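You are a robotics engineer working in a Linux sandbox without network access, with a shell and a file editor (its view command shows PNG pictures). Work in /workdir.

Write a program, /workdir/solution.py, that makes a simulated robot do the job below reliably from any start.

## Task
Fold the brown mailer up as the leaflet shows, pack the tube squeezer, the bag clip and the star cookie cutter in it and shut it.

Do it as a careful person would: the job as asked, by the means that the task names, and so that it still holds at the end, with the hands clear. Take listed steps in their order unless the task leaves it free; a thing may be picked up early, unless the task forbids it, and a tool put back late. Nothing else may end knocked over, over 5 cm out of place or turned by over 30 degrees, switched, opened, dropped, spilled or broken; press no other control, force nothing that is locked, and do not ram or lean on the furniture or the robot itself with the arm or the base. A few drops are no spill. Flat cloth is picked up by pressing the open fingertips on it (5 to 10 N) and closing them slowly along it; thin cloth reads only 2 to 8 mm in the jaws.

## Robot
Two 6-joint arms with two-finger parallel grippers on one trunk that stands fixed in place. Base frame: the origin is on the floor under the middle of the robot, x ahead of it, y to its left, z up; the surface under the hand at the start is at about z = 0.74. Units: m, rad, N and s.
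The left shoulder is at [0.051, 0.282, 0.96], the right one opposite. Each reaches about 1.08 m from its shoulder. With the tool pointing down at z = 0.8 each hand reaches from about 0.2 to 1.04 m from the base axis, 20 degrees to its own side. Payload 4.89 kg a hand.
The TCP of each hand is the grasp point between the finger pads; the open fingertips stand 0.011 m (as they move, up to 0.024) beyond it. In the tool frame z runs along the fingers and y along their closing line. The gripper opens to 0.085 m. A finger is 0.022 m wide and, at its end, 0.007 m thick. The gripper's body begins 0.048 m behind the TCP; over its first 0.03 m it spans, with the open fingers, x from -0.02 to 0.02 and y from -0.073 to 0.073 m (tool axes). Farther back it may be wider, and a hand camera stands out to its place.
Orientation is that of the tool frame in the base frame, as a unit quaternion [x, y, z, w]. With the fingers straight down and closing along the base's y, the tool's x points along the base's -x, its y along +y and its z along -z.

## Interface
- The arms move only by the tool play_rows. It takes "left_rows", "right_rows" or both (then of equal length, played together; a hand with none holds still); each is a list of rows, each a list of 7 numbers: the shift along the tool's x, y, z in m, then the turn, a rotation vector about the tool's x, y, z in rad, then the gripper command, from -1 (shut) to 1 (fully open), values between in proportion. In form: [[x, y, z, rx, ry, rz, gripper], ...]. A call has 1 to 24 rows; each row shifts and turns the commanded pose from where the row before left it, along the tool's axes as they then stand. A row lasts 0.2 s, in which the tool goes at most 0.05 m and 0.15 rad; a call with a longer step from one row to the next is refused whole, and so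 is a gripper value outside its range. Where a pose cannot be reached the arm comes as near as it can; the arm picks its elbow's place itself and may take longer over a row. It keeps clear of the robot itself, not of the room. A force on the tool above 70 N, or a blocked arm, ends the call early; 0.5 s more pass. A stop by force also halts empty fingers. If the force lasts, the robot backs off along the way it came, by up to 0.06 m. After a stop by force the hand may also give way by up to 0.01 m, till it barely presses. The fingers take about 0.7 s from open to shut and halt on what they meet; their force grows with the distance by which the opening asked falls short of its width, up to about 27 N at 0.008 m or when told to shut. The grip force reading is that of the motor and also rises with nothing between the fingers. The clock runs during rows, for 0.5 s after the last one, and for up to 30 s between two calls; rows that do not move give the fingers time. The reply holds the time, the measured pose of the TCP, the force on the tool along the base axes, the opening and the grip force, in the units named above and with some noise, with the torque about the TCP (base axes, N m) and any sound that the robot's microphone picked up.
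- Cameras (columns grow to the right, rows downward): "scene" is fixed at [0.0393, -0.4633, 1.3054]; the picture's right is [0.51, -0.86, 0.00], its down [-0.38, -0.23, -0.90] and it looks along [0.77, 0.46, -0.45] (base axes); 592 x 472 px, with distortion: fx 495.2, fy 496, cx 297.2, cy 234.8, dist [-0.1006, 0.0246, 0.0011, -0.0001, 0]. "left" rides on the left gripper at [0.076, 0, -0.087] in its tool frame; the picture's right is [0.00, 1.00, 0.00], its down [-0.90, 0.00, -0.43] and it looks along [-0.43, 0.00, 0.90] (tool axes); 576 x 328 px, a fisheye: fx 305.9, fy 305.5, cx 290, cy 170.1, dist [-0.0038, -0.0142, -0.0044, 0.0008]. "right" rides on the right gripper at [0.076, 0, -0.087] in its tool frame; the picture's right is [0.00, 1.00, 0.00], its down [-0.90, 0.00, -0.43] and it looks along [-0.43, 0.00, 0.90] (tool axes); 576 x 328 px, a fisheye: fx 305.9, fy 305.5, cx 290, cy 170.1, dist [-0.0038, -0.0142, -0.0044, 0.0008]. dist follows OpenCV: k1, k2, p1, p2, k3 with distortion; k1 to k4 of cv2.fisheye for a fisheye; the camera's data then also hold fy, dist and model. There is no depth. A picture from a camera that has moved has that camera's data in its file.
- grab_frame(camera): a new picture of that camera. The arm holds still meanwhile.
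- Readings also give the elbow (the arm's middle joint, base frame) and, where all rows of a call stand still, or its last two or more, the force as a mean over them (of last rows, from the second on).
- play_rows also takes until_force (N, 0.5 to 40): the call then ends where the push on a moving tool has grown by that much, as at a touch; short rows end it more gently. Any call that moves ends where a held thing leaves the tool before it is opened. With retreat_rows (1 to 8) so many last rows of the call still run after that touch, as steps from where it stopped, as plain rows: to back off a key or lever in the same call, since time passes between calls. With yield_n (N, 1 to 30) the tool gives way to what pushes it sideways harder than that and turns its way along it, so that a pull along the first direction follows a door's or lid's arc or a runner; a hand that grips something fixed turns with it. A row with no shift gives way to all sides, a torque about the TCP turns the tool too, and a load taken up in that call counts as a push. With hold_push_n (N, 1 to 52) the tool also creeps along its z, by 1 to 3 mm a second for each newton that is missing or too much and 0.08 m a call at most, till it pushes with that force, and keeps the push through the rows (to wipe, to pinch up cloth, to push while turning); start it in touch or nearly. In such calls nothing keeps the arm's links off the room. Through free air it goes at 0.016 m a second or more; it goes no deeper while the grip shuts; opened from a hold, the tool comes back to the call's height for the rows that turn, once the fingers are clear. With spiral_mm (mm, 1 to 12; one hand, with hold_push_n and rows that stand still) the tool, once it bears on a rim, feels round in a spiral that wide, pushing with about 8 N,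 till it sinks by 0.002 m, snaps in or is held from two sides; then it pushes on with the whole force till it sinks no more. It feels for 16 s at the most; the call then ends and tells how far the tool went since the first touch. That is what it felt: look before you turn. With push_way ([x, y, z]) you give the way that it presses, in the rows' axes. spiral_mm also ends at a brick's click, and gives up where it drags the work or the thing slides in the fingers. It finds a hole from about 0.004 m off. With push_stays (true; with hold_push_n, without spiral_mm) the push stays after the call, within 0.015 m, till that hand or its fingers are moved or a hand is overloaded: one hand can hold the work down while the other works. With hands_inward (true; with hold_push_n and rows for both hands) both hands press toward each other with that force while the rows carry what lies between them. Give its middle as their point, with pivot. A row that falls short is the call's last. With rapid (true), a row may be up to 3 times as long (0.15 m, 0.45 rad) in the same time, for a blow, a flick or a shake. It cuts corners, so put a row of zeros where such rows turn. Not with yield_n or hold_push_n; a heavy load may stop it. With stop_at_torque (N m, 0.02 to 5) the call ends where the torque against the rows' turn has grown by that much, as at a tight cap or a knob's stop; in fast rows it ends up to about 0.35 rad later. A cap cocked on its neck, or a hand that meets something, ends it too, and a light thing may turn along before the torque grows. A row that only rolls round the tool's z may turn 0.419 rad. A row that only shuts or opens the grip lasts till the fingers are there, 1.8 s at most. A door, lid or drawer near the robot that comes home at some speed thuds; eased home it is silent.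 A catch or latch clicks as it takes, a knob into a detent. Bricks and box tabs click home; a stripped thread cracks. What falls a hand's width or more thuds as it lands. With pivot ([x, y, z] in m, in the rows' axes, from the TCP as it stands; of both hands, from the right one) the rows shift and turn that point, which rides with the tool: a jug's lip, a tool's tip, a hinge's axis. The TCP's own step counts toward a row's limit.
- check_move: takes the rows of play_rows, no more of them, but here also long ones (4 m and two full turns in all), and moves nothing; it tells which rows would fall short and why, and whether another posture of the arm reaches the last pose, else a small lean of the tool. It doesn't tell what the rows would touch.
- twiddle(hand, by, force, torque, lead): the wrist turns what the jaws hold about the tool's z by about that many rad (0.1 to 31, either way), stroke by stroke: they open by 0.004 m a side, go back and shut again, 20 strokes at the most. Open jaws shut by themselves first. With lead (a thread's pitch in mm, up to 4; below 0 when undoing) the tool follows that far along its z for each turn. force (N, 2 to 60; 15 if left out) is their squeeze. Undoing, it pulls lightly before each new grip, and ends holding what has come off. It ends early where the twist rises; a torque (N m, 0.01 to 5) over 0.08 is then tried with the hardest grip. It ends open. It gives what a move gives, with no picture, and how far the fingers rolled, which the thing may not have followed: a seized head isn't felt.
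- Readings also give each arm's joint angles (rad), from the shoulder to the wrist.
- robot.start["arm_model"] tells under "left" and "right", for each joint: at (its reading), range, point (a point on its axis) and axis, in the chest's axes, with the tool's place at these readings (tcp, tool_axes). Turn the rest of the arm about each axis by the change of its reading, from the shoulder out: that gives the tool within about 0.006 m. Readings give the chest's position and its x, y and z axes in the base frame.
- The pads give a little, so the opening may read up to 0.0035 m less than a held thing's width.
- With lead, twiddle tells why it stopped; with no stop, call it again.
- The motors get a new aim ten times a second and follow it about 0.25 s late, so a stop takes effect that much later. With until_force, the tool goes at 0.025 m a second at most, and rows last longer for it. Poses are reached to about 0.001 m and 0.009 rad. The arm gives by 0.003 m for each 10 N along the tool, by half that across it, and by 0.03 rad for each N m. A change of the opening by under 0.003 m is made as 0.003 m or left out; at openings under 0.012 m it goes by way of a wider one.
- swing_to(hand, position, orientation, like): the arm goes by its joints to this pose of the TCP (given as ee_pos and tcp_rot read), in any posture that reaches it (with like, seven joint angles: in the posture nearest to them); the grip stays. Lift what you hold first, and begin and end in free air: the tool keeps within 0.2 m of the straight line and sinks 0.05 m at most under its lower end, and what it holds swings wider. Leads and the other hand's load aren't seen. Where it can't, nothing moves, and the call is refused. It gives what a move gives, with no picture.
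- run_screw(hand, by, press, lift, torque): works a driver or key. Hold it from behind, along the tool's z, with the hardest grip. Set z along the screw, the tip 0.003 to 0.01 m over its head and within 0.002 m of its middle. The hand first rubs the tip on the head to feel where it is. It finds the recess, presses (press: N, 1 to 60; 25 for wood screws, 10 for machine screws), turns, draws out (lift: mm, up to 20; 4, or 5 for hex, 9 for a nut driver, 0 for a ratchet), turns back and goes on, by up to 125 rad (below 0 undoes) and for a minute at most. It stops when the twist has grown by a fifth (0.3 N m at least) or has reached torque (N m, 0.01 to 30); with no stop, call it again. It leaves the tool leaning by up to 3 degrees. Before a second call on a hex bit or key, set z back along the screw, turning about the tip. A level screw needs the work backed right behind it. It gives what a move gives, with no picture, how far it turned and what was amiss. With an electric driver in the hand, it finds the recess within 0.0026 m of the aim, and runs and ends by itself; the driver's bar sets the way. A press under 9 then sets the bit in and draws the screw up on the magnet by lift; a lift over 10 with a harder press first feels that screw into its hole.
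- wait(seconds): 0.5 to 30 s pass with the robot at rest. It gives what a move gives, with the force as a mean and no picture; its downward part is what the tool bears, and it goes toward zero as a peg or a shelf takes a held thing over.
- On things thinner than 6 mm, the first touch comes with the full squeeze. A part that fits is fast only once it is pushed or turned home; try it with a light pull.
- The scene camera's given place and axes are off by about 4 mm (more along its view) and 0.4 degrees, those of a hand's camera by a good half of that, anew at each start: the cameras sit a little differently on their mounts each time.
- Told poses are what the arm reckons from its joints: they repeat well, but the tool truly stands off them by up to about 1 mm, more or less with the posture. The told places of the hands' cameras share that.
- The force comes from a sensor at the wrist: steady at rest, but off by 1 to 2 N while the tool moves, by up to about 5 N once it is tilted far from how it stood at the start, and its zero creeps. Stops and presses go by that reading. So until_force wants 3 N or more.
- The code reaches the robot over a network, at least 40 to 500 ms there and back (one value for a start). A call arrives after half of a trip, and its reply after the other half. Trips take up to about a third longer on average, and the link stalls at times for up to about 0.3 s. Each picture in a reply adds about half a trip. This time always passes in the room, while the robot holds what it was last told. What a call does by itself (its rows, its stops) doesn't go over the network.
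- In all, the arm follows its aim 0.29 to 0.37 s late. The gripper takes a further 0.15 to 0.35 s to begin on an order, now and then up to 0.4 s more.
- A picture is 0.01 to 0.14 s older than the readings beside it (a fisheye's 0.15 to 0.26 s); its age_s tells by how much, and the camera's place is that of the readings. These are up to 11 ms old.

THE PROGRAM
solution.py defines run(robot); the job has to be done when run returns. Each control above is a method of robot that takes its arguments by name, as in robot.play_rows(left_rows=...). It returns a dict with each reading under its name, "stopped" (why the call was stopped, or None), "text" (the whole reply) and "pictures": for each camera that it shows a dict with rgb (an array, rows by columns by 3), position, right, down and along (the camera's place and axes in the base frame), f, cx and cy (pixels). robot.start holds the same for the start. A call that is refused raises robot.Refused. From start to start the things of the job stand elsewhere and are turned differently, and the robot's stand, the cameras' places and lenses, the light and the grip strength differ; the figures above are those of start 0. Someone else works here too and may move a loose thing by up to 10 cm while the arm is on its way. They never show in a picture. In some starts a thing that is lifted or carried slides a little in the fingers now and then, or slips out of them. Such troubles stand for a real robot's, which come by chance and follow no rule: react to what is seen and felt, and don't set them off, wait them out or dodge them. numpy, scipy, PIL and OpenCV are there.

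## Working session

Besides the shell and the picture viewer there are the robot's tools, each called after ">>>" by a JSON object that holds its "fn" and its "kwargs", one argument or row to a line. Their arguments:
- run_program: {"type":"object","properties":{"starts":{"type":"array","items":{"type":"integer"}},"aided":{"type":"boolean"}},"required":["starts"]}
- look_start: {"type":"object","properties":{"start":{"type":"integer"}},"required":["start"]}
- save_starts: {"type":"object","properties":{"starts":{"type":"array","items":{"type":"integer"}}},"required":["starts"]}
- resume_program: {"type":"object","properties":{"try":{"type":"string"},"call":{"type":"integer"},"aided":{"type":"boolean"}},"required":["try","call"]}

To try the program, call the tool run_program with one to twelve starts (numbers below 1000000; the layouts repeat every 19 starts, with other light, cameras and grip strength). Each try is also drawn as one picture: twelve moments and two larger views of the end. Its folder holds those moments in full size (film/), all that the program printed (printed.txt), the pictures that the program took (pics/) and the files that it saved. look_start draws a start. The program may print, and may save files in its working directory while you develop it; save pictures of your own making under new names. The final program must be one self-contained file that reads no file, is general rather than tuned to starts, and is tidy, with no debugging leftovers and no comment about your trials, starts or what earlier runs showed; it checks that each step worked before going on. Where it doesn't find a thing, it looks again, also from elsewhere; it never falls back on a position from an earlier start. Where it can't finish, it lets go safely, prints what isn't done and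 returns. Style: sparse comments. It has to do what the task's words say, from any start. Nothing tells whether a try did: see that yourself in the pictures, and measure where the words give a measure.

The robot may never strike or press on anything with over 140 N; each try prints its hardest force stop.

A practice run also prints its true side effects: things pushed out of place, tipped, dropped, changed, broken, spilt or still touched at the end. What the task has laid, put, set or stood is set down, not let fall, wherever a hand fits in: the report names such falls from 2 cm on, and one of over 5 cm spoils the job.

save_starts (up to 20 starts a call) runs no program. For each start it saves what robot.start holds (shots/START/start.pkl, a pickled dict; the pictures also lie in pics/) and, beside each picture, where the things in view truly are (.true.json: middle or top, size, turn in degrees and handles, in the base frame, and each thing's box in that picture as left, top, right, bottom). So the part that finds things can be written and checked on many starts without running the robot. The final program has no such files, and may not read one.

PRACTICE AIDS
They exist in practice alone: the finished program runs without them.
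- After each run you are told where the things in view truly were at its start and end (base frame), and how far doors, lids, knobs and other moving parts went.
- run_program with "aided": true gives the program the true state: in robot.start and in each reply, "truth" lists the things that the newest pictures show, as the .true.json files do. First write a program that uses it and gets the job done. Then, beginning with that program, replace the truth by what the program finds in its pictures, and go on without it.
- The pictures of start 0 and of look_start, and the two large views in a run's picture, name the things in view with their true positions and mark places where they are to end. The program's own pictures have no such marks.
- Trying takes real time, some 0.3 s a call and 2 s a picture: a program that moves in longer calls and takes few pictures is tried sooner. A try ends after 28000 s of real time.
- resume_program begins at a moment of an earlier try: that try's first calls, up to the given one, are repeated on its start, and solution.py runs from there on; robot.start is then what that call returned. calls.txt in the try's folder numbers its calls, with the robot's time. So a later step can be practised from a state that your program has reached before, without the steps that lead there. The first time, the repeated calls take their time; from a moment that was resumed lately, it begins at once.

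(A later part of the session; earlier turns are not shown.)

View /workdir/w/pack_143.png

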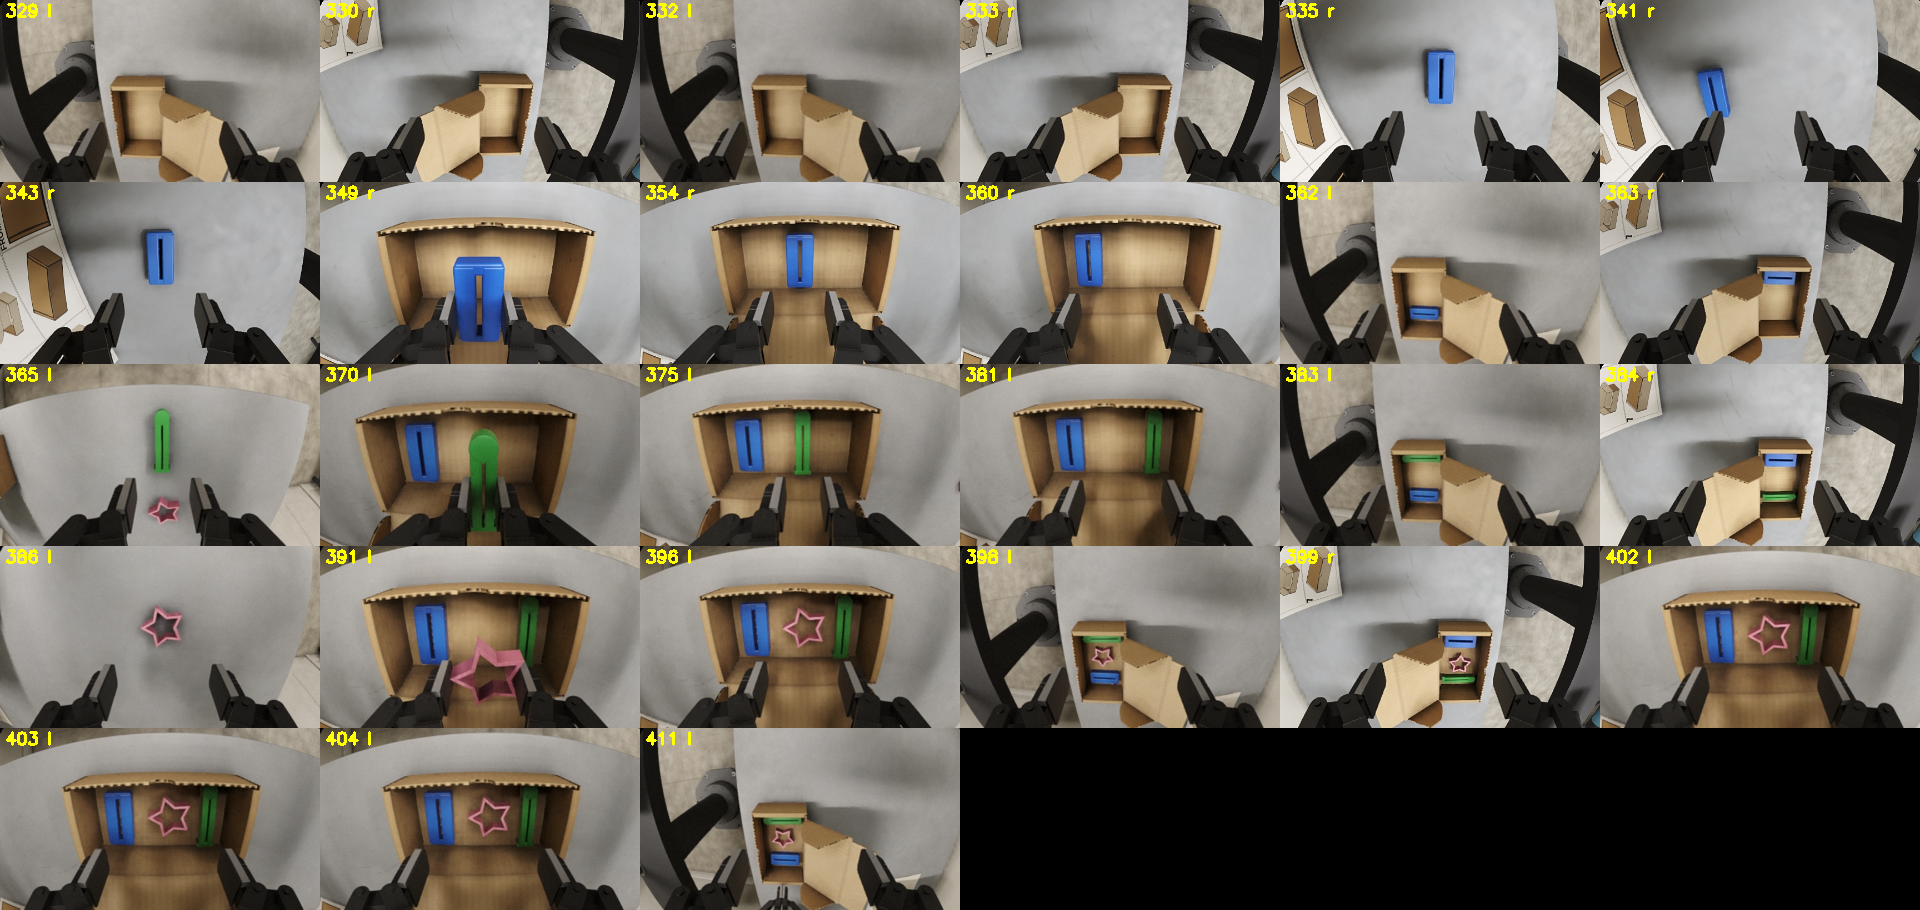

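View /workdir/w/pack_145.png

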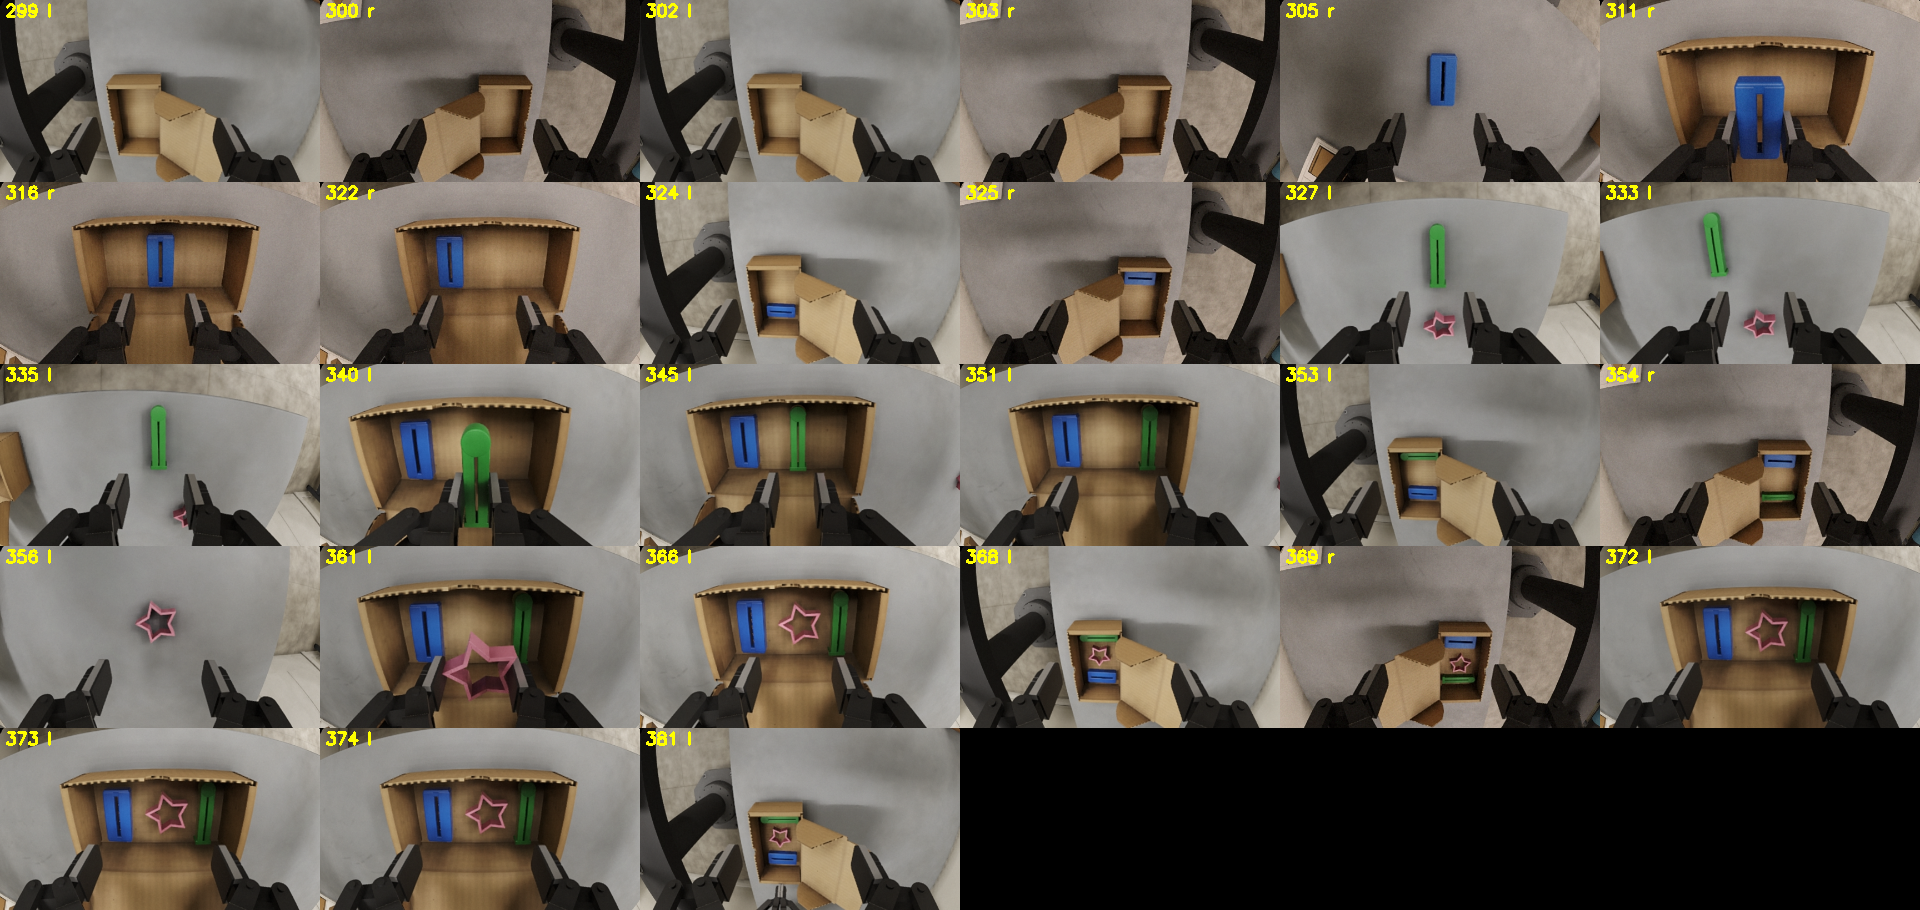

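>>> {"fn": "run_program", "kwargs": {
  "starts": [153,154,155,156,157,158,159,160,161,162]
}}

```text
start 153: the program ran to its end; ended at 978 s after 436 calls; force stops 0; side effects: none; picture: runs/069_start153/film.png
truly, at the start (base frame, m): brown mailer middle [0.62, -0.101, 0.741], turned 35.0 degrees; tube squeezer middle [0.498, -0.389, 0.748], turned -64.0 degrees; brown mailer inside top [0.617, -0.098, 0.743], turned 35.0 degrees; bag clip middle [0.554, 0.353, 0.748], turned 174.0 degrees; star cookie cutter middle [0.583, 0.205, 0.748], turned -36.0 degrees; brown mailer left front ear middle [0.574, -0.232, 0.741], turned to -0.0 degrees (shut 90.0, open 0.0); brown mailer front wall middle [0.667, -0.169, 0.741], turned to 0.0 degrees (shut 90.0, open 0.0); leaflet middle [0.837, -0.489, 0.873], turned -70.0 degrees; brown mailer left outer wall middle [0.517, -0.173, 0.741], turned to -0.0 degrees (shut 90.0, open 0.0); brown mailer left wall top middle [0.489, -0.193, 0.741], turned to -0.0 degrees (shut 90.0, open 0.0); brown mailer left inner wall middle [0.461, -0.212, 0.741], turned to -0.0 degrees (shut 90.0, open 0.0); brown mailer right lid wing middle [0.611, 0.094, 0.741], turned to 0.0 degrees (shut 90.0, open 0.0); brown mailer right front ear middle [0.759, -0.103, 0.741], turned to -0.0 degrees (shut 90.0, open 0.0); stock carton middle [1.015, 0.5, 0.85], turned -94.0 degrees; brown mailer left back ear middle [0.481, -0.099, 0.741], turned to 0.0 degrees (shut 90.0, open 0.0); brown mailer right back ear middle [0.665, 0.03, 0.741], turned to 0.0 degrees (shut 90.0, open 0.0)
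truly, at the end (base frame, m): brown mailer left wall top middle [0.52, 0.214, 0.804], turned to 92.8 degrees (shut 90.0, open 0.0); brown mailer right wall top middle [0.517, 0.034, 0.804], turned to 92.9 degrees (shut 90.0, open 0.0); brown mailer left lid wing middle [0.521, 0.204, 0.779], turned to 94.6 degrees (shut 90.0, open 0.0); brown mailer right lid wing middle [0.519, 0.043, 0.779], turned to 93.2 degrees (shut 90.0, open 0.0); brown mailer left outer wall middle [0.52, 0.217, 0.773], turned to 89.6 degrees (shut 90.0, open 0.0); brown mailer right outer wall middle [0.517, 0.03, 0.773], turned to 89.6 degrees (shut 90.0, open 0.0); brown mailer left inner wall middle [0.52, 0.21, 0.774], turned to 86.5 degrees (shut 90.0, open 0.0); brown mailer right inner wall middle [0.517, 0.037, 0.774], turned to 86.4 degrees (shut 90.0, open 0.0); brown mailer lid middle [0.519, 0.124, 0.802], turned to 91.5 degrees (shut 90.0, open 0.0); brown mailer back wall middle [0.569, 0.123, 0.773], turned to 91.1 degrees (shut 90.0, open 0.0); brown mailer front wall middle [0.467, 0.124, 0.773], turned to 89.2 degrees (shut 90.0, open 0.0)
truly, parts that move: brown mailer left front ear turns from 90 (shut) to 0 (open) degrees: -0 at the start, -24.2 to 152.6 on the way, 89.4 at the end; brown mailer front wall turns from 90 (shut) to 0 (open) degrees: 0 at the start, 0 to 145.2 on the way, 89.2 at the end; brown mailer left outer wall turns from 90 (shut) to 0 (open) degrees: -0 at the start, -0 to 90.4 on the way, 89.6 at the end; brown mailer left wall top turns from 90 (shut) to 0 (open) degrees: -0 at the start, -0 to 94.9 on the way, 92.8 at the end; brown mailer left inner wall turns from 90 (shut) to 0 (open) degrees: -0 at the start, -0 to 119.6 on the way, 86.5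 at the end; brown mailer right lid wing turns from 90 (shut) to 0 (open) degrees: 0 at the start, 0 to 159.9 on the way, 93.2 at the end; brown mailer right front ear turns from 90 (shut) to 0 (open) degrees: -0 at the start, -24.2 to 151.8 on the way, 89.4 at the end; brown mailer left back ear turns from 90 (shut) to 0 (open) degrees: 0 at the start, -30.4 to 149.7 on the way, 89.5 at the end

start 154: the program ran to its end; ended at 982 s after 423 calls; force stops 0; side effects: none; picture: runs/069_start154/film.png
truly, at the start (base frame, m): brown mailer middle [0.468, 0.055, 0.741], turned -83.0 degrees; tube squeezer middle [0.561, -0.269, 0.748], turned -170.0 degrees; brown mailer inside top [0.472, 0.055, 0.743], turned -83.0 degrees; bag clip middle [0.688, 0.27, 0.748], turned -71.0 degrees; star cookie cutter middle [0.464, 0.381, 0.748], turned -159.0 degrees; brown mailer right inner wall middle [0.491, -0.138, 0.741], turned to -0.0 degrees (shut 90.0, open 0.0); brown mailer right wall top middle [0.487, -0.104, 0.741], turned to -0.0 degrees (shut 90.0, open 0.0); brown mailer right outer wall middle [0.483, -0.07, 0.741], turned to -0.0 degrees (shut 90.0, open 0.0); brown mailer right back ear middle [0.562, -0.047, 0.741], turned to 0.0 degrees (shut 90.0, open 0.0); brown mailer right lid wing middle [0.644, -0.03, 0.741], turned to 0.0 degrees (shut 90.0, open 0.0); brown mailer right front ear middle [0.401, -0.067, 0.741], turned to -0.0 degrees (shut 90.0, open 0.0); brown mailer left lid wing middle [0.618, 0.179, 0.741], turned to 0.0 degrees (shut 90.0, open 0.0); brown mailer back wall middle [0.55, 0.065, 0.741], turned to -0.0 degrees (shut 90.0, open 0.0); brown mailer left back ear middle [0.535, 0.176, 0.741],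 turned to 0.0 degrees (shut 90.0, open 0.0); brown mailer lid middle [0.631, 0.075, 0.741], turned to -0.0 degrees (shut 90.0, open 0.0); brown mailer front wall middle [0.386, 0.044, 0.741], turned to 0.0 degrees (shut 90.0, open 0.0)
truly, at the end (base frame, m): brown mailer left wall top middle [0.487, 0.211, 0.804], turned to 92.6 degrees (shut 90.0, open 0.0); brown mailer right wall top middle [0.484, 0.031, 0.804], turned to 92.8 degrees (shut 90.0, open 0.0); brown mailer left lid wing middle [0.489, 0.201, 0.779], turned to 95.7 degrees (shut 90.0, open 0.0); brown mailer right lid wing middle [0.486, 0.042, 0.779], turned to 96.2 degrees (shut 90.0, open 0.0); brown mailer left outer wall middle [0.487, 0.215, 0.773], turned to 89.6 degrees (shut 90.0, open 0.0); brown mailer left inner wall middle [0.487, 0.207, 0.774], turned to 86.7 degrees (shut 90.0, open 0.0); brown mailer right outer wall middle [0.484, 0.028, 0.773], turned to 89.6 degrees (shut 90.0, open 0.0); brown mailer right inner wall middle [0.484, 0.035, 0.774], turned to 86.5 degrees (shut 90.0, open 0.0); brown mailer lid middle [0.486, 0.121, 0.802], turned to 91.5 degrees (shut 90.0, open 0.0); brown mailer back wall middle [0.537, 0.12, 0.773], turned to 91.1 degrees (shut 90.0, open 0.0); brown mailer front wall middle [0.434, 0.122, 0.773], turned to 89.2 degrees (shut 90.0, open 0.0); leaflet middle [0.885, -0.195, 0.873], turned -95.0 degrees
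truly, parts that move: brown mailer right inner wall turns from 90 (shut) to 0 (open) degrees: -0 at the start, -0 to 120.7 on the way, 86.5 at the end; brown mailer right wall top turns from 90 (shut) to 0 (open) degrees: -0 at the start, -0.2 to 94 on the way, 92.8 at the end; brown mailer right outer wall turns from 90 (shut) to 0 (open) degrees: -0 at the start, -0.1 to 90.4 on the way, 89.6 at the end; brown mailer right back ear turns from 90 (shut) to 0 (open) degrees: 0 at the start, -27.9 to 150.1 on the way, 89.5 at the end; brown mailer right lid wing turns from 90 (shut) to 0 (open) degrees: 0 at the start, 0 to 164.3 on the way, 96.2 at the end; brown mailer right front ear turns from 90 (shut) to 0 (open) degrees: -0 at the start, -22.3 to 151.2 on the way, 89.4 at the end; brown mailer left lid wing turns from 90 (shut) to 0 (open) degrees: 0 at the start, 0 to 162.2 on the way, 95.7 at the end; brown mailer back wall turns from 90 (shut) to 0 (open) degrees: -0 at the start, -0 to 146.6 on the way, 91.1 at the end

start 155: the program ran to its end; ended at 1023 s after 452 calls; force stops 0; side effects: none; picture: runs/069_start155/film.png
truly, at the start (base frame, m): brown mailer middle [0.754, 0.107, 0.741], turned -109.0 degrees; tube squeezer middle [0.659, -0.201, 0.748], turned 51.0 degrees; brown mailer inside top [0.757, 0.106, 0.743], turned -109.0 degrees; bag clip middle [0.699, 0.361, 0.748], turned 95.0 degrees; star cookie cutter middle [0.581, 0.178, 0.748], turned 116.0 degrees; brown mailer right inner wall middle [0.69, -0.076, 0.741], turned to -0.0 degrees (shut 90.0, open 0.0); brown mailer right wall top middle [0.701, -0.044, 0.741], turned to -0.0 degrees (shut 90.0, open 0.0); brown mailer right front ear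 middle [0.64, 0.028, 0.741], turned to -0.0 degrees (shut 90.0, open 0.0); brown mailer right outer wall middle [0.713, -0.011, 0.741], turned to -0.0 degrees (shut 90.0, open 0.0); brown mailer left front ear middle [0.714, 0.24, 0.741], turned to -0.0 degrees (shut 90.0, open 0.0); brown mailer right back ear middle [0.794, -0.026, 0.741], turned to 0.0 degrees (shut 90.0, open 0.0); brown mailer left inner wall middle [0.817, 0.29, 0.741], turned to -0.0 degrees (shut 90.0, open 0.0); brown mailer left wall top middle [0.806, 0.258, 0.741], turned to -0.0 degrees (shut 90.0, open 0.0); brown mailer left outer wall middle [0.795, 0.225, 0.741], turned to -0.0 degrees (shut 90.0, open 0.0); brown mailer front wall middle [0.676, 0.134, 0.741], turned to 0.0 degrees (shut 90.0, open 0.0); brown mailer right lid wing middle [0.874, -0.046, 0.741], turned to 0.0 degrees (shut 90.0, open 0.0)
truly, at the end (base frame, m): brown mailer left wall top middle [0.613, 0.213, 0.804], turned to 92.6 degrees (shut 90.0, open 0.0); brown mailer right wall top middle [0.61, 0.032, 0.804], turned to 93.2 degrees (shut 90.0, open 0.0); brown mailer left lid wing middle [0.614, 0.203, 0.779], turned to 93.2 degrees (shut 90.0, open 0.0); brown mailer right lid wing middle [0.612, 0.042, 0.779], turned to 93.6 degrees (shut 90.0, open 0.0); brown mailer left outer wall middle [0.613, 0.216, 0.773], turned to 89.6 degrees (shut 90.0, open 0.0); brown mailer left inner wall middle [0.613, 0.209, 0.774], turned to 86.7 degrees (shut 90.0, open 0.0); brown mailer right outer wall middle [0.61, 0.029, 0.773], turned to 89.6 degrees (shut 90.0, open 0.0); brown mailer right inner wall middle [0.61, 0.036, 0.773], turned to 86.2 degrees (shut 90.0, open 0.0); brown mailer lid middle [0.612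, 0.123, 0.802], turned to 91.5 degrees (shut 90.0, open 0.0); brown mailer back wall middle [0.662, 0.122, 0.773], turned to 91.1 degrees (shut 90.0, open 0.0); brown mailer front wall middle [0.56, 0.123, 0.773], turned to 89.3 degrees (shut 90.0, open 0.0)
truly, parts that move: brown mailer right inner wall turns from 90 (shut) to 0 (open) degrees: -0 at the start, -0 to 121.6 on the way, 86.2 at the end; brown mailer right wall top turns from 90 (shut) to 0 (open) degrees: -0 at the start, -0.1 to 94.1 on the way, 93.2 at the end; brown mailer right front ear turns from 90 (shut) to 0 (open) degrees: -0 at the start, -23.3 to 151.3 on the way, 89.4 at the end; brown mailer right outer wall turns from 90 (shut) to 0 (open) degrees: -0 at the start, -0 to 90.4 on the way, 89.6 at the end; brown mailer left front ear turns from 90 (shut) to 0 (open) degrees: -0 at the start, -23.3 to 152.6 on the way, 89.4 at the end; brown mailer right back ear turns from 90 (shut) to 0 (open) degrees: 0 at the start, -27.6 to 149.8 on the way, 89.5 at the end; brown mailer left inner wall turns from 90 (shut) to 0 (open) degrees: -0 at the start, -0 to 119.6 on the way, 86.7 at the end; brown mailer left wall top turns from 90 (shut) to 0 (open) degrees: -0 at the start, -0 to 94.9 on the way, 92.6 at the end

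start 156: the program ran to its end; ended at 1107 s after 433 calls; force stops 0; side effects: none; picture: runs/069_start156/film.png
truly, at the start (base frame, m): brown mailer middle [0.616, -0.037, 0.741], turned -101.0 degrees; tube squeezer middle [0.724, -0.266, 0.748], turned 28.0 degrees; brown mailer inside top [0.62, -0.038, 0.743], turned -101.0 degrees; bag clip middle [0.76, 0.167, 0.748], turned 44.0 degrees; star cookie cutter middle [0.602, 0.307, 0.748], turned 109.0 degrees; brown mailer right back ear middle [0.675, -0.163, 0.741], turned to 0.0 degrees (shut 90.0, open 0.0); brown mailer right lid wing middle [0.758, -0.172, 0.741], turned to 0.0 degrees (shut 90.0, open 0.0); brown mailer right wall top middle [0.586, -0.194, 0.741], turned to -0.0 degrees (shut 90.0, open 0.0); brown mailer right outer wall middle [0.593, -0.16, 0.741], turned to -0.0 degrees (shut 90.0, open 0.0); brown mailer right inner wall middle [0.58, -0.228, 0.741], turned to -0.0 degrees (shut 90.0, open 0.0); brown mailer back wall middle [0.698, -0.053, 0.741], turned to -0.0 degrees (shut 90.0, open 0.0); brown mailer lid middle [0.778, -0.069, 0.741], turned to -0.0 degrees (shut 90.0, open 0.0); brown mailer left inner wall middle [0.653, 0.153, 0.741], turned to -0.0 degrees (shut 90.0, open 0.0); brown mailer right front ear middle [0.515, -0.133, 0.741], turned to -0.0 degrees (shut 90.0, open 0.0); brown mailer tuck flap middle [0.854, -0.083, 0.741], turned to -0.0 degrees (shut 90.0, open 0.0); brown mailer left wall top middle [0.647, 0.119, 0.741], turned to -0.0 degrees (shut 90.0, open 0.0)
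truly, at the end (base frame, m): brown mailer right wall top middle [0.571, 0.036, 0.804], turned to 93.6 degrees (shut 90.0, open 0.0); brown mailer left wall top middle [0.567, 0.216, 0.804], turned to 92.2 degrees (shut 90.0, open 0.0); brown mailer right lid wing middle [0.572, 0.046, 0.779], turned to 94.6 degrees (shut 90.0, open 0.0); brown mailer left lid wing middle [0.569, 0.206, 0.779], turned to 95.6 degrees (shut 90.0, open 0.0); brown mailer right outer wall middle [0.571, 0.032, 0.773], turned to 89.6 degrees (shut 90.0, open 0.0); brown mailer left outer wall middle [0.567, 0.219, 0.773], turned to 89.6 degrees (shut 90.0, open 0.0); brown mailer right inner wall middle [0.571, 0.04, 0.773], turned to 85.8 degrees (shut 90.0, open 0.0); brown mailer left inner wall middle [0.567, 0.212, 0.774], turned to 87.1 degrees (shut 90.0, open 0.0); brown mailer lid middle [0.569, 0.126, 0.802], turned to 91.5 degrees (shut 90.0, open 0.0); brown mailer back wall middle [0.62, 0.127, 0.773], turned to 91.1 degrees (shut 90.0, open 0.0); brown mailer front wall middle [0.517, 0.125, 0.773], turned to 89.3 degrees (shut 90.0, open 0.0); leaflet middle [0.985, -0.178, 0.873], turned -104.0 degrees
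truly, parts that move: brown mailer right back ear turns from 90 (shut) to 0 (open) degrees: 0 at the start, -26.1 to 149.9 on the way, 89.5 at the end; brown mailer right lid wing turns from 90 (shut) to 0 (open) degrees: 0 at the start, 0 to 161.1 on the way, 94.6 at the end; brown mailer right wall top turns from 90 (shut) to 0 (open) degrees: -0 at the start, -0.2 to 94.4 on the way, 93.6 at the end; brown mailer right outer wall turns from 90 (shut) to 0 (open) degrees: -0 at the start, -0.1 to 90.4 on the way, 89.6 at the end; brown mailer right inner wall turns from 90 (shut) to 0 (open) degrees: -0 at the start, -0 to 121.3 on the way, 85.8 at the end; brown mailer back wall turns from 90 (shut) to 0 (open) degrees: -0 at the start, -0 to 145.8 on the way, 91.1 at the end; brown mailer lid turns from 90 (shut) to 0 (open) degrees: -0 at the start, -75 to 91.5 on the way, 91.5 at the end; brown mailer left inner wall turns from 90 (shut) to 0 (open) degrees: -0 at the start, -0 to 120.9 on the way, 87.1 at the end

start 157: the program ran to its end; ended at 1094 s after 426 calls; force stops 0; side effects: none; picture: runs/069_start157/film.png
truly, at the start (base frame, m): brown mailer middle [0.494, 0.082, 0.741], turned -110.0 degrees; tube squeezer middle [0.51, -0.353, 0.748], turned -133.0 degrees; brown mailer inside top [0.498, 0.081, 0.743], turned -110.0 degrees; bag clip middle [0.578, 0.367, 0.748], turned -178.0 degrees; star cookie cutter middle [0.771, 0.164, 0.748], turned 139.0 degrees; brown mailer left inner wall middle [0.561, 0.264, 0.741], turned to -0.0 degrees (shut 90.0, open 0.0); brown mailer left wall top middle [0.55, 0.232, 0.741], turned to -0.0 degrees (shut 90.0, open 0.0); brown mailer left outer wall middle [0.538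, 0.2, 0.741], turned to -0.0 degrees (shut 90.0, open 0.0); brown mailer right back ear middle [0.532, -0.051, 0.741], turned to 0.0 degrees (shut 90.0, open 0.0); brown mailer right lid wing middle [0.612, -0.073, 0.741], turned to 0.0 degrees (shut 90.0, open 0.0); brown mailer right inner wall middle [0.428, -0.1, 0.741], turned to -0.0 degrees (shut 90.0, open 0.0); brown mailer left front ear middle [0.457, 0.216, 0.741], turned to -0.0 degrees (shut 90.0, open 0.0); brown mailer right wall top middle [0.439, -0.068, 0.741], turned to -0.0 degrees (shut 90.0, open 0.0); brown mailer right outer wall middle [0.451, -0.035, 0.741], turned to -0.0 degrees (shut 90.0, open 0.0); brown mailer left back ear middle [0.61, 0.16, 0.741], turned to 0.0 degrees (shut 90.0, open 0.0); leaflet middle [0.811, -0.285, 0.873], turned -100.0 degrees
truly, at the end (base frame, m): brown mailer left wall top middle [0.491, 0.212, 0.804], turned to 92.6 degrees (shut 90.0, open 0.0); brown mailer right wall top middle [0.489, 0.032, 0.804], turned to 92.8 degrees (shut 90.0, open 0.0); brown mailer left lid wing middle [0.492, 0.202, 0.779], turned to 95.1 degrees (shut 90.0, open 0.0); brown mailer right lid wing middle [0.49, 0.043, 0.779], turned to 95.7 degrees (shut 90.0, open 0.0); brown mailer left outer wall middle [0.491, 0.216, 0.773], turned to 89.6 degrees (shut 90.0, open 0.0); brown mailer right outer wall middle [0.489, 0.029, 0.773], turned to 89.6 degrees (shut 90.0, open 0.0); brown mailer left inner wall middle [0.491, 0.209, 0.774], turned to 86.7 degrees (shut 90.0, open 0.0); brown mailer right inner wall middle [0.489, 0.036, 0.774], turned to 86.5 degrees (shut 90.0, open 0.0); brown mailer lid middle [0.49, 0.122, 0.802], turned to 91.5 degrees (shut 90.0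, open 0.0); brown mailer back wall middle [0.541, 0.122, 0.773], turned to 91.1 degrees (shut 90.0, open 0.0); brown mailer front wall middle [0.438, 0.123, 0.773], turned to 89.3 degrees (shut 90.0, open 0.0); leaflet middle [0.811, -0.285, 0.873], turned -100.0 degrees
truly, parts that move: brown mailer left inner wall turns from 90 (shut) to 0 (open) degrees: -0 at the start, -0 to 120.9 on the way, 86.7 at the end; brown mailer left wall top turns from 90 (shut) to 0 (open) degrees: -0 at the start, -0 to 94.3 on the way, 92.6 at the end; brown mailer left outer wall turns from 90 (shut) to 0 (open) degrees: -0 at the start, -0 to 90.4 on the way, 89.6 at the end; brown mailer right back ear turns from 90 (shut) to 0 (open) degrees: 0 at the start, -27.9 to 149.8 on the way, 89.5 at the end; brown mailer right lid wing turns from 90 (shut) to 0 (open) degrees: 0 at the start, 0 to 162.7 on the way, 95.7 at the end; brown mailer right inner wall turns from 90 (shut) to 0 (open) degrees: -0 at the start, -0 to 120.6 on the way, 86.5 at the end; brown mailer left front ear turns from 90 (shut) to 0 (open) degrees: -0 at the start, -24.7 to 152.6 on the way, 89.4 at the end; brown mailer right wall top turns from 90 (shut) to 0 (open) degrees: -0 at the start, -0.3 to 94.1 on the way, 92.8 at the end

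start 158: the program ran to its end; ended at 970 s after 430 calls; force stops 0; side effects: none; picture: runs/069_start158/film.png
truly, at the start (base frame, m): brown mailer middle [0.696, 0.016, 0.741], turned -83.0 degrees; tube squeezer middle [0.569, -0.184, 0.748], turned 91.0 degrees; brown mailer inside top [0.7, 0.017, 0.743], turned -83.0 degrees; bag clip middle [0.828, 0.282, 0.748], turned 165.0 degrees; star cookie cutter middle [0.693, 0.47, 0.748], turned -11.0 degrees; brown mailer left inner wall middle [0.671, 0.209, 0.741], turned to -0.0 degrees (shut 90.0, open 0.0); brown mailer right front ear middle [0.629, -0.105, 0.741], turned to -0.0 degrees (shut 90.0, open 0.0); brown mailer left wall top middle [0.676, 0.175, 0.741], turned to -0.0 degrees (shut 90.0, open 0.0); brown mailer front wall middle [0.614, 0.006, 0.741], turned to 0.0 degrees (shut 90.0, open 0.0); brown mailer left front ear middle [0.601, 0.118, 0.741], turned to -0.0 degrees (shut 90.0, open 0.0); brown mailer right outer wall middle [0.711, -0.108, 0.741], turned to -0.0 degrees (shut 90.0, open 0.0); brown mailer right wall top middle [0.716, -0.142, 0.741], turned to -0.0 degrees (shut 90.0, open 0.0); brown mailer left outer wall middle [0.68, 0.14, 0.741], turned to -0.0 degrees (shut 90.0, open 0.0); brown mailer right inner wall middle [0.72, -0.176, 0.741], turned to -0.0 degrees (shut 90.0, open 0.0); brown mailer right back ear middle [0.791, -0.085, 0.741], turned to 0.0 degrees (shut 90.0, open 0.0); brown mailer left back ear middle [0.763, 0.138, 0.741], turned to 0.0 degrees (shut 90.0, open 0.0)
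truly, at the end (base frame, m): brown mailer right wall top middle [0.621, 0.031, 0.804], turned to 93.4 degrees (shut 90.0, open 0.0); brown mailer left wall top middle [0.616, 0.211, 0.804], turned to 92.5 degrees (shut 90.0, open 0.0); brown mailer right lid wing middle [0.622, 0.04, 0.779], turned to 92.8 degrees (shut 90.0, open 0.0); brown mailer left lid wing middle [0.617, 0.201, 0.779], turned to 95.0 degrees (shut 90.0, open 0.0); brown mailer right outer wall middle [0.621, 0.027, 0.773], turned to 89.6 degrees (shut 90.0, open 0.0); brown mailer left outer wall middle [0.615, 0.214, 0.773], turned to 89.6 degrees (shut 90.0, open 0.0); brown mailer right inner wall middle [0.621, 0.035, 0.773], turned to 85.9 degrees (shut 90.0, open 0.0); brown mailer left inner wall middle [0.616, 0.207, 0.774], turned to 86.9 degrees (shut 90.0, open 0.0); brown mailer lid middle [0.618, 0.121, 0.802], turned to 91.5 degrees (shut 90.0, open 0.0); brown mailer back wall middle [0.669, 0.122, 0.773], turned to 91.1 degrees (shut 90.0, open 0.0); brown mailer front wall middle [0.566, 0.119, 0.773], turned to 89.2 degrees (shut 90.0, open 0.0)
truly, parts that move: brown mailer left inner wall turns from 90 (shut) to 0 (open) degrees: -0 at the start, -0 to 119.3 on the way, 86.9 at the end; brown mailer right front ear turns from 90 (shut) to 0 (open) degrees: -0 at the start, -23.3 to 154.3 on the way, 89.4 at the end; brown mailer left wall top turns from 90 (shut) to 0 (open) degrees: -0 at the start, -0 to 94.9 on the way, 92.5 at the end; brown mailer front wall turns from 90 (shut) to 0 (open) degrees: 0 at the start, 0 to 144.9 on the way, 89.2 at the end; brown mailer left front ear turns from 90 (shut) to 0 (open) degrees: -0 at the start, -23.3 to 152.1 on the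 way, 89.4 at the end; brown mailer right outer wall turns from 90 (shut) to 0 (open) degrees: -0 at the start, -0.1 to 90.4 on the way, 89.6 at the end; brown mailer right wall top turns from 90 (shut) to 0 (open) degrees: -0 at the start, -0 to 94.8 on the way, 93.4 at the end; brown mailer left outer wall turns from 90 (shut) to 0 (open) degrees: -0 at the start, -0 to 90.4 on the way, 89.6 at the end

start 159: the program ran to its end; ended at 1077 s after 425 calls; force stops 0; side effects: none; picture: runs/069_start159/film.png
truly, at the start (base frame, m): brown mailer middle [0.629, 0.033, 0.741], turned 118.0 degrees; tube squeezer middle [0.529, -0.361, 0.748], turned -150.0 degrees; brown mailer inside top [0.625, 0.031, 0.743], turned 118.0 degrees; bag clip middle [0.487, 0.232, 0.748], turned -147.0 degrees; star cookie cutter middle [0.487, 0.339, 0.748], turned 162.0 degrees; brown mailer right inner wall middle [0.538, 0.204, 0.741], turned to -0.0 degrees (shut 90.0, open 0.0); brown mailer left inner wall middle [0.719, -0.138, 0.741], turned to -0.0 degrees (shut 90.0, open 0.0); brown mailer right wall top middle [0.554, 0.174, 0.741], turned to -0.0 degrees (shut 90.0, open 0.0); brown mailer left wall top middle [0.704, -0.108, 0.741], turned to -0.0 degrees (shut 90.0, open 0.0); brown mailer right outer wall middle [0.57, 0.144, 0.741], turned to -0.0 degrees (shut 90.0, open 0.0); brown mailer right front ear middle [0.648, 0.171, 0.741], turned to -0.0 degrees (shut 90.0, open 0.0); brown mailer left outer wall middle [0.687, -0.077, 0.741], turned to -0.0 degrees (shut 90.0, open 0.0); brown mailer left back ear middle [0.609, -0.105, 0.741], turned to 0.0 degrees (shut 90.0, open 0.0); leaflet middle [0.822, -0.438, 0.873],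 turned -93.0 degrees; brown mailer right back ear middle [0.504, 0.094, 0.741], turned to 0.0 degrees (shut 90.0, open 0.0); brown mailer left lid wing middle [0.533, -0.137, 0.741], turned to 0.0 degrees (shut 90.0, open 0.0)
truly, at the end (base frame, m): brown mailer middle [0.49, 0.123, 0.741], turned -89.0 degrees; brown mailer right wall top middle [0.492, 0.032, 0.804], turned to 92.8 degrees (shut 90.0, open 0.0); brown mailer left wall top middle [0.488, 0.213, 0.804], turned to 92.6 degrees (shut 90.0, open 0.0); brown mailer right lid wing middle [0.493, 0.043, 0.779], turned to 95.2 degrees (shut 90.0, open 0.0); brown mailer left lid wing middle [0.49, 0.203, 0.779], turned to 95.4 degrees (shut 90.0, open 0.0); brown mailer right outer wall middle [0.492, 0.029, 0.773], turned to 89.6 degrees (shut 90.0, open 0.0); brown mailer right inner wall middle [0.492, 0.036, 0.774], turned to 86.6 degrees (shut 90.0, open 0.0); brown mailer left outer wall middle [0.488, 0.216, 0.773], turned to 89.6 degrees (shut 90.0, open 0.0); brown mailer left inner wall middle [0.488, 0.209, 0.774], turned to 86.8 degrees (shut 90.0, open 0.0); brown mailer lid middle [0.49, 0.123, 0.802], turned to 91.5 degrees (shut 90.0, open 0.0); brown mailer back wall middle [0.541, 0.124, 0.773], turned to 91.1 degrees (shut 90.0, open 0.0); brown mailer tuck flap middle [0.441, 0.122, 0.772], turned to 88.1 degrees (shut 90.0, open 0.0); brown mailer front wall middle [0.438, 0.122, 0.773], turned to 89.3 degrees (shut 90.0, open 0.0)
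truly, parts that move: brown mailer right inner wall turns from 90 (shut) to 0 (open) degrees: -0 at the start, -0 to 120.7 on the way, 86.6 at the end; brown mailer left inner wall turns from 90 (shut) to 0 (open) degrees: -0 at the start, -0 to 121.5 on the way, 86.8 at the end; brown mailer right wall top turns from 90 (shut) to 0 (open) degrees: -0 at the start, -0.1 to 94 on the way, 92.8 at the end; brown mailer left wall top turns from 90 (shut) to 0 (open) degrees: -0 at the start, -0.2 to 94.9 on the way, 92.6 at the end; brown mailer right outer wall turns from 90 (shut) to 0 (open) degrees: -0 at the start, -0 to 90.4 on the way, 89.6 at the end; brown mailer right front ear turns from 90 (shut) to 0 (open) degrees: -0 at the start, -23.3 to 157.9 on the way, 89.6 at the end; brown mailer left outer wall turns from 90 (shut) to 0 (open) degrees: -0 at the start, -0 to 90.4 on the way, 89.6 at the end; brown mailer left back ear turns from 90 (shut) to 0 (open) degrees: 0 at the start, -26 to 152 on the way, 89.5 at the end

start 160: the program ran to its end; ended at 1026 s after 429 calls; force stops 0; side effects: none; picture: runs/069_start160/film.png
truly, at the start (base frame, m): brown mailer middle [0.548, -0.023, 0.741], turned -93.0 degrees; tube squeezer middle [0.465, -0.336, 0.748], turned -26.0 degrees; brown mailer inside top [0.552, -0.024, 0.743], turned -93.0 degrees; bag clip middle [0.684, 0.178, 0.748], turned -75.0 degrees; star cookie cutter middle [0.411, 0.117, 0.748], turned 159.0 degrees; brown mailer left inner wall middle [0.56, 0.17, 0.741], turned to -0.0 degrees (shut 90.0, open 0.0); brown mailer left wall top middle [0.557, 0.136, 0.741], turned to -0.0 degrees (shut 90.0, open 0.0); brown mailer left outer wall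 middle [0.555, 0.101, 0.741], turned to -0.0 degrees (shut 90.0, open 0.0); brown mailer left back ear middle [0.636, 0.084, 0.741], turned to 0.0 degrees (shut 90.0, open 0.0); brown mailer right inner wall middle [0.536, -0.217, 0.741], turned to -0.0 degrees (shut 90.0, open 0.0); brown mailer right wall top middle [0.538, -0.183, 0.741], turned to -0.0 degrees (shut 90.0, open 0.0); brown mailer right back ear middle [0.622, -0.141, 0.741], turned to 0.0 degrees (shut 90.0, open 0.0); brown mailer right outer wall middle [0.54, -0.148, 0.741], turned to -0.0 degrees (shut 90.0, open 0.0); brown mailer left lid wing middle [0.718, 0.072, 0.741], turned to 0.0 degrees (shut 90.0, open 0.0); brown mailer left front ear middle [0.473, 0.094, 0.741], turned to -0.0 degrees (shut 90.0, open 0.0); brown mailer right lid wing middle [0.705, -0.138, 0.741], turned to 0.0 degrees (shut 90.0, open 0.0)
truly, at the end (base frame, m): brown mailer middle [0.488, 0.123, 0.741], turned -91.0 degrees; brown mailer left wall top middle [0.49, 0.213, 0.804], turned to 92.4 degrees (shut 90.0, open 0.0); brown mailer right wall top middle [0.486, 0.032, 0.804], turned to 92.6 degrees (shut 90.0, open 0.0); brown mailer left lid wing middle [0.492, 0.203, 0.779], turned to 95.2 degrees (shut 90.0, open 0.0); brown mailer right lid wing middle [0.488, 0.042, 0.779], turned to 93.2 degrees (shut 90.0, open 0.0); brown mailer left outer wall middle [0.49, 0.216, 0.773], turned to 89.6 degrees (shut 90.0, open 0.0); brown mailer left inner wall middle [0.49, 0.209, 0.774], turned to 87.0 degrees (shut 90.0, open 0.0); brown mailer right outer wall middle [0.486, 0.029, 0.773], turned to 89.6 degrees (shut 90.0, open 0.0); brown mailer right inner wall middle [0.486, 0.036, 0.774], turned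 to 86.8 degrees (shut 90.0, open 0.0); brown mailer lid middle [0.489, 0.123, 0.802], turned to 91.5 degrees (shut 90.0, open 0.0); brown mailer back wall middle [0.539, 0.121, 0.773], turned to 91.1 degrees (shut 90.0, open 0.0); brown mailer tuck flap middle [0.439, 0.124, 0.772], turned to 88.1 degrees (shut 90.0, open 0.0); brown mailer front wall middle [0.436, 0.124, 0.773], turned to 89.2 degrees (shut 90.0, open 0.0)
truly, parts that move: brown mailer left inner wall turns from 90 (shut) to 0 (open) degrees: -0 at the start, -0 to 120.4 on the way, 87 at the end; brown mailer left wall top turns from 90 (shut) to 0 (open) degrees: -0 at the start, -0 to 94.9 on the way, 92.4 at the end; brown mailer left outer wall turns from 90 (shut) to 0 (open) degrees: -0 at the start, -0 to 90.5 on the way, 89.6 at the end; brown mailer left back ear turns from 90 (shut) to 0 (open) degrees: 0 at the start, -27.9 to 148.5 on the way, 89.5 at the end; brown mailer right inner wall turns from 90 (shut) to 0 (open) degrees: -0 at the start, -0 to 123.5 on the way, 86.8 at the end; brown mailer right wall top turns from 90 (shut) to 0 (open) degrees: -0 at the start, -0.3 to 94.2 on the way, 92.6 at the end; brown mailer right back ear turns from 90 (shut) to 0 (open) degrees: 0 at the start, -27.9 to 151 on the way, 89.5 at the end; brown mailer right outer wall turns from 90 (shut) to 0 (open) degrees: -0 at the start, -0.1 to 90.4 on the way, 89.6 at the end

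start 161: the program ran to its end; ended at 1057 s after 439 calls; force stops 0; side effects: none; picture: runs/069_start161/film.png
truly, at the start (base frame, m): brown mailer middle [0.701, 0.119, 0.741], turned 143.0 degrees; tube squeezer middle [0.616, -0.274, 0.748], turned 8.0 degrees; brown mailer inside top [0.699, 0.116, 0.743], turned 143.0 degrees; bag clip middle [0.861, 0.299, 0.748], turned -26.0 degrees; star cookie cutter middle [0.541, 0.358, 0.748], turned -160.0 degrees; brown mailer right front ear middle [0.661, 0.252, 0.741], turned to -0.0 degrees (shut 90.0, open 0.0); brown mailer right inner wall middle [0.547, 0.237, 0.741], turned to -0.0 degrees (shut 90.0, open 0.0); brown mailer right wall top middle [0.574, 0.216, 0.741], turned to -0.0 degrees (shut 90.0, open 0.0); brown mailer right outer wall middle [0.601, 0.195, 0.741], turned to -0.0 degrees (shut 90.0, open 0.0); brown mailer front wall middle [0.751, 0.185, 0.741], turned to 0.0 degrees (shut 90.0, open 0.0); brown mailer tuck flap middle [0.554, -0.073, 0.741], turned to -0.0 degrees (shut 90.0, open 0.0); brown mailer lid middle [0.601, -0.012, 0.741], turned to -0.0 degrees (shut 90.0, open 0.0); brown mailer left lid wing middle [0.685, -0.075, 0.741], turned to 0.0 degrees (shut 90.0, open 0.0); brown mailer right lid wing middle [0.518, 0.052, 0.741], turned to 0.0 degrees (shut 90.0, open 0.0); brown mailer right back ear middle [0.562, 0.123, 0.741], turned to 0.0 degrees (shut 90.0, open 0.0); brown mailer back wall middle [0.651, 0.053, 0.741], turned to -0.0 degrees (shut 90.0, open 0.0)
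truly, at the end (base frame, m): brown mailer left wall top middle [0.515, 0.21, 0.804], turned to 92.5 degrees (shut 90.0, open 0.0); brown mailer right wall top middle [0.512, 0.03, 0.804], turned to 92.6 degrees (shut 90.0, open 0.0); brown mailer left lid wing middle [0.516, 0.2, 0.779], turned to 95.6 degrees (shut 90.0, open 0.0); brown mailer right lid wing middle [0.513, 0.039, 0.779], turned to 93.3 degrees (shut 90.0, open 0.0); brown mailer left outer wall middle [0.515, 0.214, 0.773], turned to 89.6 degrees (shut 90.0, open 0.0); brown mailer left inner wall middle [0.515, 0.206, 0.774], turned to 86.8 degrees (shut 90.0, open 0.0); brown mailer right outer wall middle [0.512, 0.027, 0.773], turned to 89.6 degrees (shut 90.0, open 0.0); brown mailer right inner wall middle [0.512, 0.034, 0.774], turned to 86.7 degrees (shut 90.0, open 0.0); brown mailer lid middle [0.514, 0.12, 0.802], turned to 91.5 degrees (shut 90.0, open 0.0); brown mailer back wall middle [0.564, 0.119, 0.773], turned to 91.1 degrees (shut 90.0, open 0.0); brown mailer front wall middle [0.462, 0.121, 0.773], turned to 89.2 degrees (shut 90.0, open 0.0)
truly, parts that move: brown mailer right front ear turns from 90 (shut) to 0 (open) degrees: -0 at the start, -22.7 to 149.7 on the way, 89.4 at the end; brown mailer right inner wall turns from 90 (shut) to 0 (open) degrees: -0 at the start, -0 to 120.6 on the way, 86.7 at the end; brown mailer right wall top turns from 90 (shut) to 0 (open) degrees: -0 at the start, -0.1 to 94 on the way, 92.6 at the end; brown mailer right outer wall turns from 90 (shut) to 0 (open) degrees: -0 at the start, -0.1 to 90.4 on the way, 89.6 at the end; brown mailer front wall turns from 90 (shut) to 0 (open) degrees: 0 at the start, 0 to 144.6 on the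 way, 89.2 at the end; brown mailer tuck flap turns from 90 (shut) to 0 (open) degrees: -0 at the start, -0 to 113.5 on the way, 88.1 at the end; brown mailer lid turns from 90 (shut) to 0 (open) degrees: -0 at the start, -75.8 to 91.5 on the way, 91.5 at the end; brown mailer left lid wing turns from 90 (shut) to 0 (open) degrees: 0 at the start, 0 to 163 on the way, 95.6 at the end

start 162: the program ran to its end; ended at 961 s after 424 calls; force stops 0; side effects: none; picture: runs/069_start162/film.png
truly, at the start (base frame, m): brown mailer middle [0.528, 0.024, 0.741], turned -97.0 degrees; tube squeezer middle [0.598, -0.262, 0.748], turned -103.0 degrees; brown mailer inside top [0.532, 0.023, 0.743], turned -97.0 degrees; bag clip middle [0.601, 0.336, 0.748], turned -73.0 degrees; star cookie cutter middle [0.688, 0.19, 0.748], turned -95.0 degrees; brown mailer left inner wall middle [0.552, 0.216, 0.741], turned to -0.0 degrees (shut 90.0, open 0.0); brown mailer right inner wall middle [0.504, -0.168, 0.741], turned to -0.0 degrees (shut 90.0, open 0.0); brown mailer right back ear middle [0.595, -0.098, 0.741], turned to 0.0 degrees (shut 90.0, open 0.0); brown mailer right wall top middle [0.508, -0.135, 0.741], turned to -0.0 degrees (shut 90.0, open 0.0); brown mailer right outer wall middle [0.512, -0.1, 0.741], turned to -0.0 degrees (shut 90.0, open 0.0); brown mailer right lid wing middle [0.678, -0.101, 0.742], turned to 0.0 degrees (shut 90.0, open 0.0); brown mailer left wall top middle [0.548, 0.182, 0.741], turned to -0.0 degrees (shut 90.0, open 0.0); brown mailer left outer wall middle [0.544, 0.148, 0.741], turned to -0.0 degrees (shut 90.0, open 0.0); brown mailer right front ear middle [0.433, -0.077, 0.741], turned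 to 0.0 degrees (shut 90.0, open 0.0); brown mailer left back ear middle [0.623, 0.125, 0.741], turned to 0.0 degrees (shut 90.0, open 0.0); leaflet middle [0.895, -0.254, 0.873], turned -87.0 degrees
truly, at the end (base frame, m): brown mailer left wall top middle [0.518, 0.212, 0.804], turned to 92.6 degrees (shut 90.0, open 0.0); brown mailer right wall top middle [0.518, 0.032, 0.804], turned to 92.6 degrees (shut 90.0, open 0.0); brown mailer left lid wing middle [0.519, 0.202, 0.779], turned to 94.7 degrees (shut 90.0, open 0.0); brown mailer right lid wing middle [0.519, 0.042, 0.779], turned to 94.3 degrees (shut 90.0, open 0.0); brown mailer left outer wall middle [0.518, 0.216, 0.773], turned to 89.6 degrees (shut 90.0, open 0.0); brown mailer right outer wall middle [0.518, 0.029, 0.773], turned to 89.6 degrees (shut 90.0, open 0.0); brown mailer left inner wall middle [0.518, 0.208, 0.774], turned to 86.8 degrees (shut 90.0, open 0.0); brown mailer right inner wall middle [0.518, 0.036, 0.774], turned to 86.8 degrees (shut 90.0, open 0.0); brown mailer lid middle [0.518, 0.122, 0.802], turned to 91.5 degrees (shut 90.0, open 0.0); brown mailer back wall middle [0.569, 0.122, 0.773], turned to 91.1 degrees (shut 90.0, open 0.0); brown mailer front wall middle [0.466, 0.122, 0.773], turned to 89.2 degrees (shut 90.0, open 0.0); leaflet middle [0.895, -0.254, 0.873], turned -87.0 degrees
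truly, parts that move: brown mailer left inner wall turns from 90 (shut) to 0 (open) degrees: -0 at the start, -0 to 120.5 on the way, 86.8 at the end; brown mailer right inner wall turns from 90 (shut) to 0 (open) degrees: -0 at the start, -0 to 122 on the way, 86.8 at the end; brown mailer right back ear turns from 90 (shut) to 0 (open) degrees: 0 at the start, -27 to 148.9 on the way, 89.5 at the end; brown mailer right wall top turns from 90 (shut) to 0 (open) degrees: -0 at the start, -0.3 to 94.2 on the way, 92.6 at the end; brown mailer right outer wall turns from 90 (shut) to 0 (open) degrees: -0 at the start, -0 to 90.4 on the way, 89.6 at the end; brown mailer right lid wing turns from 90 (shut) to 0 (open) degrees: 0 at the start, 0 to 161.3 on the way, 94.3 at the end; brown mailer left wall top turns from 90 (shut) to 0 (open) degrees: -0 at the start, -0 to 94.7 on the way, 92.6 at the end; brown mailer left outer wall turns from 90 (shut) to 0 (open) degrees: -0 at the start, -0 to 90.4 on the way, 89.6 at the end
```

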